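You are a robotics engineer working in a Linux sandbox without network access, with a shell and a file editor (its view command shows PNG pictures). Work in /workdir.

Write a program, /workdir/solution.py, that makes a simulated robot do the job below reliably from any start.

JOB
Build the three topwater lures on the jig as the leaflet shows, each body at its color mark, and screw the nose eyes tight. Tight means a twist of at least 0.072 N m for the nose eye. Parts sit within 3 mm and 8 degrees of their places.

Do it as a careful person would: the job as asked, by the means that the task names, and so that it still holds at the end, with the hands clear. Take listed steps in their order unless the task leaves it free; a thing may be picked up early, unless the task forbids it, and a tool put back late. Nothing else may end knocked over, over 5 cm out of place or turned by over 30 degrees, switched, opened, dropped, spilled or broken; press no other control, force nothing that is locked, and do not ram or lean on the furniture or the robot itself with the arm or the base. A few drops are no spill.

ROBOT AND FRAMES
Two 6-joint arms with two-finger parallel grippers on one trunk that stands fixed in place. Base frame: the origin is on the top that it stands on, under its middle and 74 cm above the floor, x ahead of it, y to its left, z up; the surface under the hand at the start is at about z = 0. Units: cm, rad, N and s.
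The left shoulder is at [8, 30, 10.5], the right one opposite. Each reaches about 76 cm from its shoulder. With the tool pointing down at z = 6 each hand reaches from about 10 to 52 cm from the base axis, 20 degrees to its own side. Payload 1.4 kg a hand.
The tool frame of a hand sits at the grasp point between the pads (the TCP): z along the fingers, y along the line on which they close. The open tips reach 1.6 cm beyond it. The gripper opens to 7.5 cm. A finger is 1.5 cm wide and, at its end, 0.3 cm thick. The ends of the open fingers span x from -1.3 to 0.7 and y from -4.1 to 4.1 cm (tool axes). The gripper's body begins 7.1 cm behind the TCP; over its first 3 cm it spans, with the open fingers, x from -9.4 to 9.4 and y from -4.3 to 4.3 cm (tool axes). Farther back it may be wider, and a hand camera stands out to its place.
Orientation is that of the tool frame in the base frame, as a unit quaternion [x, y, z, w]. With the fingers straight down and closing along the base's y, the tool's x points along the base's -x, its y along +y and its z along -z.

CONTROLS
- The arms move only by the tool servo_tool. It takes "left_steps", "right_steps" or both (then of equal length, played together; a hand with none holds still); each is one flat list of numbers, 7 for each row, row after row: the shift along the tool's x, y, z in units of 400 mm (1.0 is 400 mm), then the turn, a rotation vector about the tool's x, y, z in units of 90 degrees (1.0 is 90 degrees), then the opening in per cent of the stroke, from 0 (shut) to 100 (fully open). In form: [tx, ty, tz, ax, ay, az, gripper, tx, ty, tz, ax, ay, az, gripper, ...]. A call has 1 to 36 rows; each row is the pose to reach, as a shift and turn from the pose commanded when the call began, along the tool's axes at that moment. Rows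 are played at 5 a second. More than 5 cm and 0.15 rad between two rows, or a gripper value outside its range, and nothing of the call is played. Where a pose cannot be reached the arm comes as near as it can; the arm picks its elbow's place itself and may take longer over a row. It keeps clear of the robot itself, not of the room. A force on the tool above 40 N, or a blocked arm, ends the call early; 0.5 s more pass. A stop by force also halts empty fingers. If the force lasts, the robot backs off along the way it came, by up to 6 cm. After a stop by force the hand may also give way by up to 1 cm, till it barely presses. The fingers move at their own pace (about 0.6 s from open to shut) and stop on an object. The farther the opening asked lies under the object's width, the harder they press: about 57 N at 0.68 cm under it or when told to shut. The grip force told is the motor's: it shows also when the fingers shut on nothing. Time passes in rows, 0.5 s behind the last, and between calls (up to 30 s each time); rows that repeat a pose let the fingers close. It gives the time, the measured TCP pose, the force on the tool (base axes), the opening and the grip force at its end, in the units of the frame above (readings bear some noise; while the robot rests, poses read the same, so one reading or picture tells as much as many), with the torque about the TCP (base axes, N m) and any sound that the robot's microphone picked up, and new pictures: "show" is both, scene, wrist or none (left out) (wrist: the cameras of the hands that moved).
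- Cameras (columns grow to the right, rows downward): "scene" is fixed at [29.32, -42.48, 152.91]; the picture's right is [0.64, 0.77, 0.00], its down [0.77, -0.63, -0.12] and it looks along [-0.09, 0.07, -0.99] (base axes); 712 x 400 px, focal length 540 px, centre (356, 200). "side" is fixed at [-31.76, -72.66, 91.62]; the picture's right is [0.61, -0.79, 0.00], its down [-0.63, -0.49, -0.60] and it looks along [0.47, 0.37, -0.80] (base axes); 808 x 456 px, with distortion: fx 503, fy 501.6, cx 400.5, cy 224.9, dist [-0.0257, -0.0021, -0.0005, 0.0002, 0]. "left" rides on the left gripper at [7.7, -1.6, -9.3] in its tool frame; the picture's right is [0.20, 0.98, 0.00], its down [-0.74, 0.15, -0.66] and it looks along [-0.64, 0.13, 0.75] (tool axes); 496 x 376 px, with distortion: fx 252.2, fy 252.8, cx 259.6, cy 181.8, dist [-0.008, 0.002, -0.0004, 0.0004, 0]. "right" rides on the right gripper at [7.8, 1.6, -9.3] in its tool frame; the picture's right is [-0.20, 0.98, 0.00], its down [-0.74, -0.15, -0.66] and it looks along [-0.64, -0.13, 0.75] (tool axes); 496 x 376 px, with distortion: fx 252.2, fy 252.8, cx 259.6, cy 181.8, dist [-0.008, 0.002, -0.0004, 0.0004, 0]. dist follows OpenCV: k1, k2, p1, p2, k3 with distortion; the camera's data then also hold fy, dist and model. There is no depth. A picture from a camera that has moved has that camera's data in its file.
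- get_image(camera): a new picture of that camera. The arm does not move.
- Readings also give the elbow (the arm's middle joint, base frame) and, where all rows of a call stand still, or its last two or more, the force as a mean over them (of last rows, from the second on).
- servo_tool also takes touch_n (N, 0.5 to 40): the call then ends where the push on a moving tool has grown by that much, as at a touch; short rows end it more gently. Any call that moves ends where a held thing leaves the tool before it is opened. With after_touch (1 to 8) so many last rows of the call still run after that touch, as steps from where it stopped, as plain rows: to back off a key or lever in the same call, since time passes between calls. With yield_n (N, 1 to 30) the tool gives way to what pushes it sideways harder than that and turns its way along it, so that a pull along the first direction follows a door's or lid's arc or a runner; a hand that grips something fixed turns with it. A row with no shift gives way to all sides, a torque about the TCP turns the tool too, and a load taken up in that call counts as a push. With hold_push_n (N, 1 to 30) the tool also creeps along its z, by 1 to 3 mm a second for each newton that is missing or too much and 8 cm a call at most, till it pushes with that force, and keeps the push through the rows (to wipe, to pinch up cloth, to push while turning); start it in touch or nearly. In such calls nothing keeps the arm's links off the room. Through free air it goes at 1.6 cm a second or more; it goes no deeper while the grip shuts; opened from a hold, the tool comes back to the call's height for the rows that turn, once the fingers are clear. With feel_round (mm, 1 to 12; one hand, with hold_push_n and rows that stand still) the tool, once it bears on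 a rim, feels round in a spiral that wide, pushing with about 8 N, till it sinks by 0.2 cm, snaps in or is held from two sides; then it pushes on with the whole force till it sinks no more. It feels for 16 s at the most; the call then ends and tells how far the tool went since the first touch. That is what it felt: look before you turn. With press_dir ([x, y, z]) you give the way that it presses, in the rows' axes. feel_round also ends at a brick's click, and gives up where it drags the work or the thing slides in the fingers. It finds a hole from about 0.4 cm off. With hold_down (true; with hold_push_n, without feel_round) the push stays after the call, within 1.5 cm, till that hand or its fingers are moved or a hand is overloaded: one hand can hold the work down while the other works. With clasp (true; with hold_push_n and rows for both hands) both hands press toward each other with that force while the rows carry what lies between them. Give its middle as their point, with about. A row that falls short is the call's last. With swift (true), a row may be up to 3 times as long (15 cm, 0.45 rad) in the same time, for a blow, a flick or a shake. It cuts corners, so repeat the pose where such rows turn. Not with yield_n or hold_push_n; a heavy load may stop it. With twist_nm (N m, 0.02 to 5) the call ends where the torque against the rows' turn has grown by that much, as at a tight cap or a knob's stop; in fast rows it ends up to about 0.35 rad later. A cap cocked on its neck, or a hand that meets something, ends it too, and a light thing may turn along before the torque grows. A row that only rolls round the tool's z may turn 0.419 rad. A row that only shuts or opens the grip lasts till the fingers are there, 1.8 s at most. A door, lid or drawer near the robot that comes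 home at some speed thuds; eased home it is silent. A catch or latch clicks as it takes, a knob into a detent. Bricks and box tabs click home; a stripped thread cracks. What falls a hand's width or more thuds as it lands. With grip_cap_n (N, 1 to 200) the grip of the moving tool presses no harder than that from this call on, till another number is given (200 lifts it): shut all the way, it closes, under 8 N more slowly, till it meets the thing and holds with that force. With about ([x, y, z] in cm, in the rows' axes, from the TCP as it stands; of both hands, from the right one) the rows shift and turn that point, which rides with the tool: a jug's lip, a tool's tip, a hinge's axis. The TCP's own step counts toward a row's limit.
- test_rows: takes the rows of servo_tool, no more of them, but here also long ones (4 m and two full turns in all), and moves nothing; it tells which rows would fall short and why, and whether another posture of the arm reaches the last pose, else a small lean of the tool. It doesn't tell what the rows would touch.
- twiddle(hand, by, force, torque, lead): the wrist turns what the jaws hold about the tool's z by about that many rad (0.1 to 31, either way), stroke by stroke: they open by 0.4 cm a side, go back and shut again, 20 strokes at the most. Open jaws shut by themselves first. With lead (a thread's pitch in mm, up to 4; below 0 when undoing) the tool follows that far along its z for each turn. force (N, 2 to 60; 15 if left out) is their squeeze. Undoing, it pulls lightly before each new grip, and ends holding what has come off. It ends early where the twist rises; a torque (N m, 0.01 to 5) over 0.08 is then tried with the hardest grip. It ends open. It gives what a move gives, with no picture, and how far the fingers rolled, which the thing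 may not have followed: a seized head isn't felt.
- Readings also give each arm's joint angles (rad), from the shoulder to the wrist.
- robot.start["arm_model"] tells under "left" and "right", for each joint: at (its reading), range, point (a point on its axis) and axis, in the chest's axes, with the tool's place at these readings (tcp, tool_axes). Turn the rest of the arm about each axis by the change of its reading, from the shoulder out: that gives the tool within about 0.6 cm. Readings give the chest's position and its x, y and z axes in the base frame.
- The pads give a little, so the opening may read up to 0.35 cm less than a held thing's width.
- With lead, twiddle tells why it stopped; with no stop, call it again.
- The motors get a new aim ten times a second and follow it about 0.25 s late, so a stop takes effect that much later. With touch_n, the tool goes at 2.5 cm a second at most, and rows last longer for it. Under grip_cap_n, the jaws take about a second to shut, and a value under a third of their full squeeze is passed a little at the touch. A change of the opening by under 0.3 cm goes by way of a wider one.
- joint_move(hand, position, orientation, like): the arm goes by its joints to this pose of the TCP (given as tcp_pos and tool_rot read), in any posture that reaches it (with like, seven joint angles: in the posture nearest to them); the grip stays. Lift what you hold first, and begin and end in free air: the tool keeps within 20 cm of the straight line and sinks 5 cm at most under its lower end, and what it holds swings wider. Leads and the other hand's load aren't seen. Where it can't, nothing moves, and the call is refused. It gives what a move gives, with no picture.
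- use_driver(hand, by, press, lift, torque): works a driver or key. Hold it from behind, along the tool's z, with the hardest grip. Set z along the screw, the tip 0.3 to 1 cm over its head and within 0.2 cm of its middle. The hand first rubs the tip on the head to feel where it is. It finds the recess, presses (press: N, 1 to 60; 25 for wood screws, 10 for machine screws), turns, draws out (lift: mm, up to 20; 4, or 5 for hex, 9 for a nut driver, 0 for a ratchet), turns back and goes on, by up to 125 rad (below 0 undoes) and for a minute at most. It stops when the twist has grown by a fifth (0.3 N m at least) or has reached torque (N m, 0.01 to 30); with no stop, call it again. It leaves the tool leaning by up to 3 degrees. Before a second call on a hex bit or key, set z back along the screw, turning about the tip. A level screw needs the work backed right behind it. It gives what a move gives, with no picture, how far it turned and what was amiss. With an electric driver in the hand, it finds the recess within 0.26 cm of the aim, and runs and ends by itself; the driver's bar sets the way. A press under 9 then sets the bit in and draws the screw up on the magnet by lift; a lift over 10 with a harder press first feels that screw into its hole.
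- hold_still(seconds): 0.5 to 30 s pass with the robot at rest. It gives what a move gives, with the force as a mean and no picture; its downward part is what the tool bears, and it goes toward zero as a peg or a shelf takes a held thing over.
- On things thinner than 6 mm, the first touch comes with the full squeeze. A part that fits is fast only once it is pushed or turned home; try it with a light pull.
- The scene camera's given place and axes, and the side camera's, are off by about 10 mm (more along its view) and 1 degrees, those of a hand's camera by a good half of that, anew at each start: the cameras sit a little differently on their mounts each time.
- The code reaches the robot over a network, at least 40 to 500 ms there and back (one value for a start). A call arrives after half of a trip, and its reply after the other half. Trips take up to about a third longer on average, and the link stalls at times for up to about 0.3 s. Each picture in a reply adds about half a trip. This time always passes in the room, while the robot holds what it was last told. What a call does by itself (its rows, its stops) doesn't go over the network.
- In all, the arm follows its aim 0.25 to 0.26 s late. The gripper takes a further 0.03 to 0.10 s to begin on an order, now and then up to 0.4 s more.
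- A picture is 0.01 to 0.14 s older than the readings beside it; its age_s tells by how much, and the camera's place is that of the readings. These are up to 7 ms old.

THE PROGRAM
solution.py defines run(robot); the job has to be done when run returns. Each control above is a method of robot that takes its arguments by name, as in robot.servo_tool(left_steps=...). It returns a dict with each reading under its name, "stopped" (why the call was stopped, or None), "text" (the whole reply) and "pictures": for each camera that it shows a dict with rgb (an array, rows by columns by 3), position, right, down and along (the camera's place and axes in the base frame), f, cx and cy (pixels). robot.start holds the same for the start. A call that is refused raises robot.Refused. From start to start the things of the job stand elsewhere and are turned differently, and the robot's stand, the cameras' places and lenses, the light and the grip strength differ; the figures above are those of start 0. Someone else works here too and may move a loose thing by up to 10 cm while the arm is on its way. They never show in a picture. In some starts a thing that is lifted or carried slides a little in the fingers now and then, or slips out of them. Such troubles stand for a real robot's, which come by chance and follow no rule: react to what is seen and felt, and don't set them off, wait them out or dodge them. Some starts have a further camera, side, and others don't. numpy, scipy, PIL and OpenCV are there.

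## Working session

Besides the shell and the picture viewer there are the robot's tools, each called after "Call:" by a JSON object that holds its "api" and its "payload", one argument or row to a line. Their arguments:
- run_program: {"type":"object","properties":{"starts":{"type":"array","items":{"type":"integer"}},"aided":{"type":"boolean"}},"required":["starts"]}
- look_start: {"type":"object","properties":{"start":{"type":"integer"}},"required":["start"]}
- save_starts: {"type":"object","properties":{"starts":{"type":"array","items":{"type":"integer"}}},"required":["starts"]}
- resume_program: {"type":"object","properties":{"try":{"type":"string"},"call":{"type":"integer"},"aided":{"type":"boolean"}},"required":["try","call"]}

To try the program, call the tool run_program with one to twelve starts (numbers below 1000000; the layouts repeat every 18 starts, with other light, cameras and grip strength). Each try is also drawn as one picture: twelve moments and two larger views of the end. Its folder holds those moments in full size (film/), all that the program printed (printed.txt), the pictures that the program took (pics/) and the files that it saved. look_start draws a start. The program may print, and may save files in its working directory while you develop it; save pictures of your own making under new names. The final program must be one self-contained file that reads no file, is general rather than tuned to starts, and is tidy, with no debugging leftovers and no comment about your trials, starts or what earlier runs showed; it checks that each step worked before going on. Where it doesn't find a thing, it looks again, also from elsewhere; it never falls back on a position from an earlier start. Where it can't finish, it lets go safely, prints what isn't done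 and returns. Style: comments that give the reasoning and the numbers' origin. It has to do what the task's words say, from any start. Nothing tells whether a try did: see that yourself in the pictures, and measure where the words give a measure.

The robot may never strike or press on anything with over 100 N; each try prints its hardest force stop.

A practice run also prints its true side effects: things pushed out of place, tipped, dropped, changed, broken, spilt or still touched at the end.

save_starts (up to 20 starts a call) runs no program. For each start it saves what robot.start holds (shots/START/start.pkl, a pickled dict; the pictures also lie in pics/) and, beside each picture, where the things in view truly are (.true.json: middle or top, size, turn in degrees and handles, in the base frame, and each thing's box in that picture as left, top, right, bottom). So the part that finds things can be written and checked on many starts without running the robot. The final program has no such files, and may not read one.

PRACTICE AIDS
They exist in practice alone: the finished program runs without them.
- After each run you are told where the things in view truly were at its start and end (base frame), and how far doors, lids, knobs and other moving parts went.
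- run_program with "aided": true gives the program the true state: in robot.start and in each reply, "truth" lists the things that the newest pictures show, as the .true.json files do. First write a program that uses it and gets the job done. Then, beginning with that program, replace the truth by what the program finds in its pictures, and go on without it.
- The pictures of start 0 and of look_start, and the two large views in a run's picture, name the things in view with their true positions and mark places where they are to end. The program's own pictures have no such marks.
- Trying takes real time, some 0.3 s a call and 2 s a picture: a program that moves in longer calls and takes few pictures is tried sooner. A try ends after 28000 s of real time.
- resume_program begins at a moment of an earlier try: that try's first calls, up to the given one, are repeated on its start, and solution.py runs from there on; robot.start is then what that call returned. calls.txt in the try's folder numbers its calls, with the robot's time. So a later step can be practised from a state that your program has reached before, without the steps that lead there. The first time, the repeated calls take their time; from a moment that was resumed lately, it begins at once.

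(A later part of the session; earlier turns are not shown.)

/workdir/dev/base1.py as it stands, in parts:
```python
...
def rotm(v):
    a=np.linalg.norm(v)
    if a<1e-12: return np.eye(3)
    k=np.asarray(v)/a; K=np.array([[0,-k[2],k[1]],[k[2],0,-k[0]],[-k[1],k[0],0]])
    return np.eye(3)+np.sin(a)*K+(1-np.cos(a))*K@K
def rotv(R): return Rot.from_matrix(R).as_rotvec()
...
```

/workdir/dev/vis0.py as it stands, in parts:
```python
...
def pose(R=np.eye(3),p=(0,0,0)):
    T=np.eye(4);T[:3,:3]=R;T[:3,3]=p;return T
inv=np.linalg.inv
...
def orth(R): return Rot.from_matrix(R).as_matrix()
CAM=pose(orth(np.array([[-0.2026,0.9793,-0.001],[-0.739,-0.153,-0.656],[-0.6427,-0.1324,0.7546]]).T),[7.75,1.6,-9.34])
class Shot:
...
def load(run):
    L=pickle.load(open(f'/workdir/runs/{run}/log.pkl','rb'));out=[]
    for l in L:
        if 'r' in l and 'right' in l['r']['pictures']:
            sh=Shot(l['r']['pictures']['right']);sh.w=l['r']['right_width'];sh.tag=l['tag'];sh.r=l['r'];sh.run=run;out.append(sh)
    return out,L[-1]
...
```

View /workdir/start0/pics/000_scene.png

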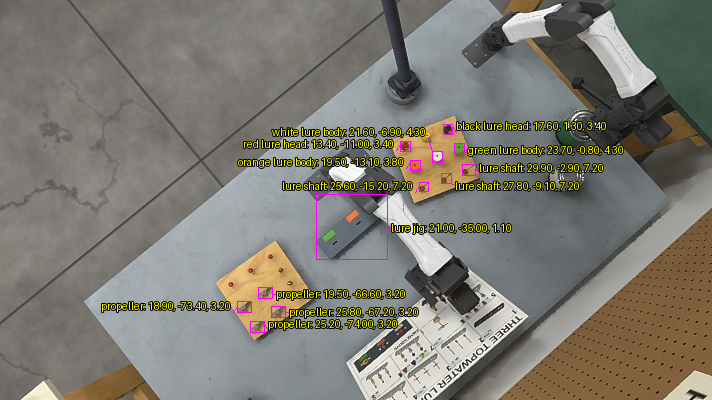

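View /workdir/start0/pics/000_side.png

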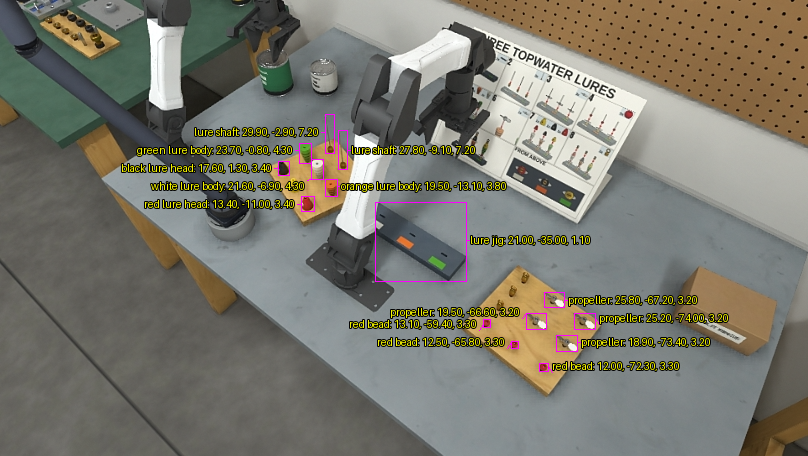

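```bash
cd /workdir; cat solution.py; cat shots/0/pics/000_scene.true.json | head -c 1500; python3 -c "
import pickle
d=pickle.load(open('shots/0/start.pkl','rb'));print(d['arm_model']['right']); print(d.keys())"
```

```text
import numpy as np
from scipy.spatial.transform import Rotation as Rot
def rotm(v):
    a=np.linalg.norm(v)
    if a<1e-12: return np.eye(3)
    k=np.asarray(v)/a; K=np.array([[0,-k[2],k[1]],[k[2],0,-k[0]],[-k[1],k[0],0]])
    return np.eye(3)+np.sin(a)*K+(1-np.cos(a))*K@K
def rotv(R): return Rot.from_matrix(R).as_rotvec()
class Kin:
    def __init__(s,start,h='right'):
        m=start['arm_model'][h]; s.idx=[0,1,3,4,5,6]
        c=np.array(start['chest position']);
        s.at=np.array(m['at'])[s.idx]; s.rng=np.array(m['range'])[s.idx]
        s.pt=np.array(m['point'])[s.idx]+c; s.ax=np.array(m['axis'])[s.idx]; s.ax/=np.linalg.norm(s.ax,axis=1)[:,None]
        s.tcp=np.array(m['tcp'])+c; s.R=Rot.from_matrix(np.array(m['tool_axes']).T).as_matrix()
    def fk(s,q,jac=False):
        R=np.eye(3);t=np.zeros(3);P=[];A=[]
        for i in range(6):
            P.append(R@s.pt[i]+t);A.append(R@s.ax[i])
            Ri=rotm(s.ax[i]*(q[i]-s.at[i])); t=R@(s.pt[i]-Ri@s.pt[i])+t; R=R@Ri
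        p=R@s.tcp+t
        if jac:
            P=np.array(P);A=np.array(A)
            return p,R@s.R,np.vstack([np.cross(A,p-P).T,A.T])
        return p,R@s.R
    def ik(s,p,R,q0=None):
        q=np.array(s.at if q0 is None else q0,float)
        if q0 is None: q[0]=np.arctan2(p[1]-s.pt[0][1],p[0]-s.pt[0][0])*s.ax[0][2]
        for it in range(60):
            pp,RR,J=s.fk(q,True); e=np.r_[p-pp,rotv(R@RR.T)*20]; J=J.copy();J[3:]*=20
            if np.abs(e).max()<1e-4: return q
            d=np.linalg.solve(J.T@J+0.01*np.eye(6),J.T@e); q+=d*min(1,0.3/np.abs(d).max())
        return None
    def margin(s,q): return -9 if q is None else np.minimum(q-s.rng[:,0],s.rng[:,1]-q).min()
def down(yaw=0, pitch=0):
    R0=np.array([[-1,0,0],[0,1,0],[0,0,-1.]])
    return Rot.from_euler('z',yaw,degrees=True).as_matrix()@Rot.from_euler('y',-pitch,degrees=True).as_matrix()@R0
import pickle,cv2
np.set_printoptions(precision=3,suppress=True,linewidth=170)
class Arm:
    def __init__(s,robot,h='right'):
        s.r=robot;s.h=h;s.last=robot.start;s.K=Kin(pickle.load(open('/workdir/shots/0/start.pkl','rb')),h) if 'arm_model' not in robot.start else Kin(robot.start,h)
        s.p=np.array(s.last[h+'_tcp_pos'],float);s.R=Rot.from_quat(s.last[h+'_tool_rot']).as_matrix();s.g=100;s.log=[]
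    def rows(s,poses):
        rows=[]
        for p,R,g in poses: rows+=list(s.R.T@(np.array(p,float)-s.p)/40)+list(rotv(s.R.T@R)/(np.pi/2))+[g]
        return [float(x) for x in rows]
    def go(s,p,R=None,g=None,show=None,step=3.0,hold=1,tag='',**kw):
        R=s.R if R is None else R; g=s.g if g is None else g; p=np.array(p,float)
        w=rotv(s.R.T@R)
        n=int(max(1,np.ceil(np.linalg.norm(p-s.p)/step),np.ceil(np.linalg.norm(w)/0.12)))
        poses=[(s.p+(p-s.p)*i/n,s.R@rotm(w*i/n),g) for i in list(range(1,n+1))+[n]*hold]
        a={s.h+'_steps':s.rows(poses),'show':show or 'none'}
        s.last=s.r.servo_tool(**a,**kw); s.p=p;s.R=R;s.g=g
        s.log.append(dict(cp=p,cR=R,g=g,tag=tag,r=s.last))
        extra=[l for l in s.last['text'].split('\n') if not l.startswith(('left_','right_','chest','time','right joints allow'))]
        print(tag,'cmd',p,'got',s.last[s.h+'_tcp_pos'],'F',s.last[s.h+'_force'],'w',s.last[s.h+'_width'],s.last['stopped'],extra)
        return s.last
    def save(s): pickle.dump(s.log,open('log.pkl','wb'))
import io,contextlib,time
def run(robot):
    a=Arm(robot); K=a.K
    th=robot.start['truth']; th=th['things'] if isinstance(th,dict) else th
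    f=lambda n:[t for t in th if t['name']==n]
    jig=f('lure jig')[0]; J=np.array(jig['centre']); jy=jig['yaw']
    A=np.array(f('white lure body')[0]['centre']); ay=f('white lure body')[0]['yaw']
    B=np.mean([t['centre'] for t in f('propeller')],0); by=f('propeller')[0]['yaw']
    B=B+rotm([0,0,np.radians(by)])@[-3.3,-3.3,0]
    az=lambda p:np.degrees(np.arctan2(p[1]+30,p[0]-6))
    dv=lambda y:np.array([np.cos(np.radians(y)),np.sin(np.radians(y)),0])
    def go(p,R,g=100,show='wrist',tag=''):
        q=K.ik(np.array(p,float),R)
        if K.margin(q)<0.02: print('skip',tag,p); return
        if not robot.test_rows(right_steps=a.rows([(a.p+(np.array(p)-a.p)*t,a.R@rotm(rotv(a.R.T@R)*t),g) for t in np.linspace(0.1,1,10)])).get('every row is in reach',False) and 0: pass
        tr=robot.test_rows(right_steps=a.rows([(a.p+(np.array(p)-a.p)*t,a.R@rotm(rotv(a.R.T@R)*t),g) for t in np.linspace(0.1,1,10)]))
        if 'fall short' in tr['text']: print('skip2',tag,p); return
        a.go(p,R,g,show=show,tag=tag,hold=3)
    def at(P,z): return np.r_[P[:2],z]
    go(at(a.p,22),down(az(a.p),22),show='none')
    j0=az(J)
    go(at(J,21),down(j0,20),show='both',tag='jig')
    go(at(J,15),down(j0,0),tag='jig')
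    go(at(J,9)+dv(j0)*1,down(j0,0),tag='jig')
    go(at(J,6)+dv(j0)*1,down(j0,0),g=50,tag='jig')
    go(at(J,8),down(j0-30,10),g=0,tag='jig')
    go(at(J,17),down(j0-30,10),g=20,tag='jig')
    go(at(J,17),down(j0+45,15),g=36,tag='jig')
    go(at(J,8),down(j0+55,15),g=70,tag='jig')
    go(at(J,14),down(j0-70,15),g=15,tag='jig')
    go(at(J,22),down(j0,22),show='none')
    for P,nm in [(B,'B'),(A,'A')]:
        y=az(P); r=np.hypot(P[0]-6,P[1]+30); pt=max(10,(r-36)*1.6+10)
        go(at(P,22)-dv(y)*6,down(y,pt+15),show='both',tag=nm)
        go(at(P,17.5)-dv(y)*3,down(y,pt),tag=nm)
        go(at(P,17.5),down(y+25,pt),g=0,tag=nm)
        go(at(P,17.5)-dv(y)*3,down(y-25,pt),g=50,tag=nm)
        if nm=='B':
            go(at(P,9)-dv(y)*3,down(y-25,pt),g=100,tag=nm)
            go(at(P,8)+dv(y)*3,down(y,pt),g=40,tag=nm)
            go(at(P,8)-dv(y)*4,down(y+20,pt),g=100,tag=nm)
            go(at(P,22)-dv(y)*6,down(y,pt+15),show='none')
            go(at(J,22),down(j0,22),show='none')
        else:
            u=dv(ay+90)
            go(at(P,17.5)-u*3,down(y-10,pt),g=60,show='none')
            go(at(P,9.5)-u*3,down(y-10,pt),g=60,tag=nm)
            go(at(P,9.5)-u*6,down(y-30,pt),g=60,tag=nm)
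            go(at(P,17.5)-u*3,down(y-10,pt),g=60,show='none')
    a.log.append(dict(start=robot.start,truth=dict(J=J,jy=jy,A=A,ay=ay,B=B,by=by)))
    a.save()
    print('\n'*60)
{"time_s": 0.0, "things": [{"name": "lure jig", "centre": [21.0, -35.0, 1.1], "size": [25.0, 6.4, 2.2], "yaw": -90.0, "tilt": 0, "foot_top_z": [0.0, 2.2], "box": [316, 194, 387, 259]}, {"name": "lure shaft", "centre": [29.9, -2.9, 7.2], "size": [1.5, 1.5, 13.3], "yaw": -109.0, "tilt": 0, "foot_top_z": [0.5, 13.9], "box": [462, 164, 475, 175]}, {"name": "propeller", "centre": [19.5, -66.6, 3.2], "size": [4.6, 1.1, 1.0], "yaw": -95.0, "tilt": 0, "foot_top_z": [2.7, 3.7], "box": [258, 287, 272, 298]}, {"name": "red bead", "centre": [13.1, -59.4, 3.3], "size": [1.4, 1.4, 1.1], "yaw": -95.0, "tilt": 0, "foot_top_z": [2.7, 3.8]}, {"name": "white lure body", "centre": [21.6, -6.9, 4.3], "size": [2.7, 2.7, 4.8], "yaw": -109.0, "tilt": 0, "foot_top_z": [1.9, 6.7], "box": [432, 151, 442, 162]}, {"name": "red lure head", "centre": [13.4, -11.0, 3.4], "size": [2.7, 2.7, 3.0], "yaw": -109.0, "tilt": 0, "foot_top_z": [1.9, 4.9], "box": [400, 141, 410, 151]}, {"name": "lure shaft", "centre": [27.8, -9.1, 7.2], "size": [1.5, 1.5, 13.3], "yaw": -109.0, "tilt": 0, "foot_top_z": [0.5, 13.9], "box": [441, 173, 451, 183]}, {"name": "propeller", "centre": [18.9, -73.4, 3.2], "size": [4.6, 1.1, 1.0], "yaw": -95.0, "tilt": 0, "foot_top_z": [2.7, 3.7], "box": [237, 301, 251, 312]}, {"name": "red bead", "centre": [12.5, -65.8, 3.3], "size": [1.4, 1.4, 1.1], "yaw": -95.0, "tilt": 0, "foot_top_z": [2.7, 3.8]}, {"name": "orange lure body", "centre": [19.5, -13.1, 3.8], "size": [2.7, 2.7, 3.8], "yaw": -10{'at': [0.00698, 0.45361, 0.0, 1.28596, 1.42628, 1.56067, 0.02007], 'range': [[-2.58309, 3.01942], [-1.53589, 2.05949], [0.0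, 0.0], [0.03491, 3.05433], [-1.53589, 1.53589], [0.03491, 3.10669], [-2.05949, 2.05949]], 'point': [[6.0, -30.0, -4.09], [8.0, -29.98, 0.0], [8.0, -29.98, 0.0], [19.57, -29.9, 23.73], [44.73, -29.73, 25.53], [48.5, -29.7, 18.04], [44.46, -29.7, 14.61]], 'axis': [[0.0, 0.0, 1.0], [-0.007, 1.0, 0.0], [0.0, 0.0, 0.0], [-0.007, 1.0, 0.0], [-0.007, 1.0, 0.0], [-0.9997, -0.007, 0.0242], [-0.0243, 0.0099, -0.9997]], 'slides': [False, False, False, False, False, False, False], 'tcp': [39.75, -29.51, 1.62], 'tool_axes': [[-0.9996, 0.0132, 0.0244], [0.0134, 0.9999, 0.0096], [-0.0243, 0.0099, -0.9997]]}
dict_keys(['stopped', 'text', 'time', 'left_tcp_pos', 'left_tool_rot', 'left_force', 'left_moment', 'left_width', 'left_grip_force', 'left_joint angles', 'left_elbow', 'right_tcp_pos', 'right_tool_rot', 'right_force', 'right_moment', 'right_width', 'right_grip_force', 'right_joint angles', 'right_elbow', 'chest position', 'chest axes', 'pictures', 'arm_model'])
```

```bash
cd /workdir; python3 -c "
import pickle
L=pickle.load(open('runs/006_start0/log.pkl','rb'));r=L[3]['r']
for k,v in r.items():
    if k!='pictures': print(k,repr(v)[:700])
p=r['pictures']['right'];print({k:v for k,v in p.items() if k!='rgb'})
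"; cat dev/zoom.py dev/mont.py; ls pics runs/003_start0/pics runs/002_start1/pics
```

```text
stopped None
text "time: 9.9\nleft_tcp_pos: [39.83, 29.45, 11.8]\nleft_tool_rot: [-0.002, 1.0, -0.006, -0.001]\nleft_force: [0.5, -0.2, 0.3]\nleft_mean force: [-0.03, -0.45, 0.35]\nleft_moment: [-0.02, 0.01, -0.03]\nleft_width: 7.49\nleft_grip_force: 0.1\nleft_joint angles: [0.009, 0.433, 0.0, 1.325, 1.388, 1.559, 0.012]\nleft_elbow: [19.11, 30.0, 34.51]\nright_tcp_pos: [21.96, -35.28, 9.41]\nright_tool_rot: [0.157, 0.988, -0.002, 0.004]\nright_force: [-0.3, -0.8, 1.7]\nright_mean force: [-0.74, -0.7, 1.53]\nright_moment: [0.0, 0.01, 0.04]\nright_width: 7.5\nright_grip_force: 0.2\nright_joint angles: [-0.318, -0.232, 0.0, 2.152, 1.213, 1.574, 0.0]\nright_elbow: [2.15, -28.8, 35.96]\nright joints allow a turn 
time 9.9
left_tcp_pos [39.83, 29.45, 11.8]
left_tool_rot [-0.002, 1.0, -0.006, -0.001]
left_force [0.5, -0.2, 0.3]
left_mean force [-0.03, -0.45, 0.35]
left_moment [-0.02, 0.01, -0.03]
left_width 7.49
left_grip_force 0.1
left_joint angles [0.009, 0.433, 0.0, 1.325, 1.388, 1.559, 0.012]
left_elbow [19.11, 30.0, 34.51]
right_tcp_pos [21.96, -35.28, 9.41]
right_tool_rot [0.157, 0.988, -0.002, 0.004]
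right_force [-0.3, -0.8, 1.7]
right_mean force [-0.74, -0.7, 1.53]
right_moment [0.0, 0.01, 0.04]
right_width 7.5
right_grip_force 0.2
right_joint angles [-0.318, -0.232, 0.0, 2.152, 1.213, 1.574, 0.0]
right_elbow [2.15, -28.8, 35.96]
right joints allow a turn about the tool's z of [2.269, -2.269]
chest position [-0.0, 0.01, 10.5]
chest axes [[1.0, 0.0, 0.0], [0.0, 1.0, 0.0], [0.0, 0.0, 1.0]]
truth [{'name': 'lure jig', 'centre': [21.0, -35.0, 1.1], 'size': [25.0, 6.4, 2.2], 'yaw': -90.0, 'tilt': 0, 'foot_top_z': [0.0, 2.2]}, {'name': 'lure shaft', 'centre': [29.9, -2.9, 7.2], 'size': [1.5, 1.5, 13.3], 'yaw': -109.0, 'tilt': 0, 'foot_top_z': [0.5, 13.9]}, {'name': 'propeller', 'centre': [19.5, -66.6, 3.2], 'size': [4.6, 1.1, 1.0], 'yaw': -95.0, 'tilt': 0, 'foot_top_z': [2.7, 3.7]}, {'name': 'red bead', 'centre': [13.1, -59.4, 3.3], 'size': [1.4, 1.4, 1.1], 'yaw': -95.0, 'tilt': 0, 'foot_top_z': [2.7, 3.8]}, {'name': 'white lure body', 'centre': [21.6, -6.9, 4.3], 'size': [2.7, 2.7, 4.8], 'yaw': -109.0, 'tilt': 0, 'foot_top_z': [1.9, 6.7]}, {'name': 'red lure head', 'centre': [13.4, -11
{'position': array([ 14.99, -31.32,  18.66]), 'right': array([ 4.972e-01,  8.677e-01, -7.000e-04]), 'down': array([ 0.6487, -0.3713,  0.6643]), 'along': array([ 0.5761, -0.3307, -0.7475]), 'f': 252.2, 'cx': 259.6, 'cy': 181.8, 'fy': 252.8, 'dist': array([-0.008 ,  0.002 , -0.0004,  0.0004,  0.    ]), 'model': 'radial', 'age_s': 0.024}
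import cv2,numpy as np
def zoom(img,box,k,grid=10,gamma=1.0):
    x0,y0,x1,y1=box
    c=np.ascontiguousarray(img[y0:y1,x0:x1]); c=(255*(c/255.)**gamma).astype(np.uint8)
    z=cv2.resize(c,None,fx=k,fy=k,interpolation=cv2.INTER_CUBIC)
    if grid:
        for x in range((x0//grid+1)*grid,x1,grid):
            X=int((x-x0+.5)*k); cv2.line(z,(X,0),(X,8),(255,255,0),1)
            if x%(2*grid)==0: cv2.putText(z,str(x),(X-12,20),0,0.4,(255,255,0))
        for y in range((y0//grid+1)*grid,y1,grid):
            Y=int((y-y0+.5)*k); cv2.line(z,(0,Y),(8,Y),(255,255,0),1)
            if y%(2*grid)==0: cv2.putText(z,str(y),(10,Y+4),0,0.4,(255,255,0))
    return z
def save(name,ims,cols=None):
    if not isinstance(ims,list): ims=[ims]
    cols=cols or len(ims)
    h=max(i.shape[0] for i in ims);w=max(i.shape[1] for i in ims)
    W=np.zeros((h*((len(ims)+cols-1)//cols),w*min(cols,len(ims)),3),np.uint8)
    for n,i in enumerate(ims): W[h*(n//cols):h*(n//cols)+i.shape[0],w*(n%cols):w*(n%cols)+i.shape[1]]=i
    cv2.imwrite(name,W[...,::-1])
import sys
from PIL import Image, ImageDraw
def mont(files,out,cols=3,scale=1.0,rot=True,crop=None):
    ims=[]
    for f in files:
        im=Image.open(f).convert('RGB')
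        if crop: im=im.crop(crop)
        if rot: im=im.rotate(180)
        im=im.resize((int(im.width*scale),int(im.height*scale)),Image.LANCZOS)
        ImageDraw.Draw(im).text((3,3),f.split('/')[-1],fill=(255,255,0))
        ims.append(im)
    w=max(i.width for i in ims);h=max(i.height for i in ims)
    W=Image.new('RGB',(w*min(cols,len(ims)),h*((len(ims)+cols-1)//cols)))
    for i,im in enumerate(ims): W.paste(im,(w*(i%cols),h*(i//cols)))
    W.save(out)
if __name__=='__main__':
    mont(sys.argv[4:],sys.argv[1],int(sys.argv[2]),float(sys.argv[3]))
pics:
a.png
b.png
m_scene0.png
m_scene1.png
m_side0.png
m_side1.png

runs/002_start1/pics:
000_left.json
000_left.png
000_right.json
000_right.png
000_scene.json
000_scene.png
000_side.json
000_side.png

runs/003_start0/pics:
000_left.json
000_left.png
000_right.json
000_right.png
000_scene.json
000_scene.png
000_side.json
000_side.png
001_right.json
001_right.png
001_scene.json
001_scene.png
002_right.json
002_right.png
003_right.json
003_right.png
004_right.json
004_right.png
006_right.json
006_right.png
007_right.json
007_right.png
008_right.json
008_right.png
010_right.json
010_right.png
011_right.json
011_right.png
012_right.json
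012_right.png
013_right.json
013_right.png
015_right.json
015_right.png
016_right.json
016_right.png
016_scene.json
016_scene.png
018_right.json
018_right.png
018_scene.json
018_scene.png
019_right.json
019_right.png
```

```bash
cd /workdir; cat > dev/t4.py <<'E'
import sys;sys.path.insert(0,'dev')
from vis0 import *
import json
D=[]
for s in range(38):
    d=pickle.load(open(f'shots/{s}/start.pkl','rb'));sh=Shot(d['pictures']['right']);m=d['arm_model']['right']
    T=pose(orth(np.array(m['tool_axes']).T),d['right_tcp_pos']);e=inv(CAM)@inv(T)@sh.T;D.append(np.r_[e[:3,3],rotv(e[:3,:3])*100])
    if s<18:
        th=json.load(open(f'shots/{s}/pics/000_scene.true.json'))['things'];f=lambda n:[t for t in th if t['name']==n]
        by=f('propeller')[0]['yaw'];B=np.mean([t['centre'] for t in f('propeller')],0)+rotm([0,0,np.radians(by)])@[-3.6,-3.65,0]
        E=[B+rotm([0,0,np.radians(by)])@[-6.8,y,0] for y in(-1.8,2.5,6.8)];P=[t['centre'] for t in f('propeller')]
        pol=lambda p:(round(float(np.hypot(p[0]-6,p[1]+30))),round(float(np.degrees(np.arctan2(p[1]+30,p[0]-6)))))
        print(s,'A',f('white lure body')[0]['centre'][:2],f('white lure body')[0]['yaw'],'B',B[:2].round(1),by,'eyes',[pol(e) for e in E],'props',max(pol(p) for p in P),'tcp',d['right_tcp_pos'])
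print(np.mean(D,0),np.std(D,0))
E
python3 dev/t4.py
```

```text
0 A [21.6, -6.9] -109.0 B [ 19.  -66.4] -95.0 eyes [(32, -68), (34, -62), (36, -56)] props (48, -66) tcp [39.75, -29.5, 12.12]
1 A [18.5, -6.3] -96.0 B [ 30.3 -63.5] -71.0 eyes [(34, -54), (36, -47), (38, -41)] props (50, -49) tcp [39.83, -29.56, 12.11]
2 A [25.2, -6.9] -94.0 B [ 17.5 -63.4] -95.0 eyes [(28, -69), (31, -61), (33, -55)] props (45, -67) tcp [39.77, -29.47, 12.03]
3 A [21.8, -9.3] -78.0 B [ 28.7 -64.5] -99.0 eyes [(35, -51), (38, -47), (42, -43)] props (51, -56) tcp [39.83, -29.51, 12.07]
4 A [22.1, -8.6] -79.0 B [ 26.2 -64.7] -118.0 eyes [(35, -52), (39, -49), (43, -47)] props (50, -63) tcp [40.04, -29.42, 12.07]
5 A [31.6, -7.4] -95.0 B [ 15.8 -65.9] -121.0 eyes [(31, -68), (35, -64), (39, -60)] props (47, -75) tcp [39.87, -29.55, 12.05]
6 A [24.5, -8.2] -84.0 B [ 28.1 -63.5] -108.0 eyes [(35, -50), (38, -46), (42, -44)] props (50, -58) tcp [39.81, -29.49, 12.1]
7 A [19.0, -9.3] -94.0 B [ 27.7 -61.3] -79.0 eyes [(31, -53), (33, -47), (36, -41)] props (47, -51) tcp [39.78, -29.54, 12.06]
8 A [20.8, -7.3] -101.0 B [ 27.7 -66.5] -72.0 eyes [(35, -60), (37, -53), (38, -47)] props (51, -54) tcp [39.53, -29.52, 12.27]
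9 A [17.6, -9.8] -88.0 B [ 16.9 -61.7] -110.0 eyes [(27, -65), (30, -59), (34, -55)] props (43, -70) tcp [30.62, -29.51, 12.64]
10 A [26.4, -8.9] -82.0 B [ 29.5 -63. ] -100.0 eyes [(35, -49), (38, -45), (42, -41)] props (50, -55) tcp [39.85, -29.43, 12.03]
11 A [22.8, -7.2] -100.0 B [ 27.  -65.1] -97.0 eyes [(35, -54), (38, -50), (41, -46)] props (51, -58) tcp [38.71, -22.14, 12.35]
12 A [26.2, -7.7] -95.0 B [ 30.5 -63.4] -70.0 eyes [(34, -53), (36, -47), (38, -41)] props (50, -49) tcp [39.81, -29.53, 12.11]
13 A [21.3, -8.8] -79.0 B [ 21.8 -63.9] -84.0 eyes [(30, -64), (32, -57), (34, -50)] props (46, -60) tcp [39.81, -29.56, 12.09]
14 A [19.9, -9.8] -92.0 B [ 33.3 -62.8] -107.0 eyes [(38, -43), (42, -40), (46, -38)] props (52, -53) tcp [39.79, -29.5, 12.08]
15 A [32.6, -9.9] -96.0 B [ 21.4 -65.6] -59.0 eyes [(32, -71), (32, -64), (32, -56)] props (46, -65) tcp [39.71, -29.57, 12.24]
16 A [50.3, -54.5] 134.0 B [16.1 -7.4] 135.0 eyes [(25, 50), (21, 51), (16, 52)] props (28, 80) tcp [18.97, -62.95, 11.73]
17 A [18.6, -7.7] -98.0 B [ 20.8 -64.9] -56.0 eyes [(32, -73), (31, -65), (30, -57)] props (45, -65) tcp [39.86, -29.5, 12.06]
[ 0.008  0.001  0.002 -0.065 -0.062  0.003] [0.028 0.026 0.021 0.097 0.087 0.089]
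```

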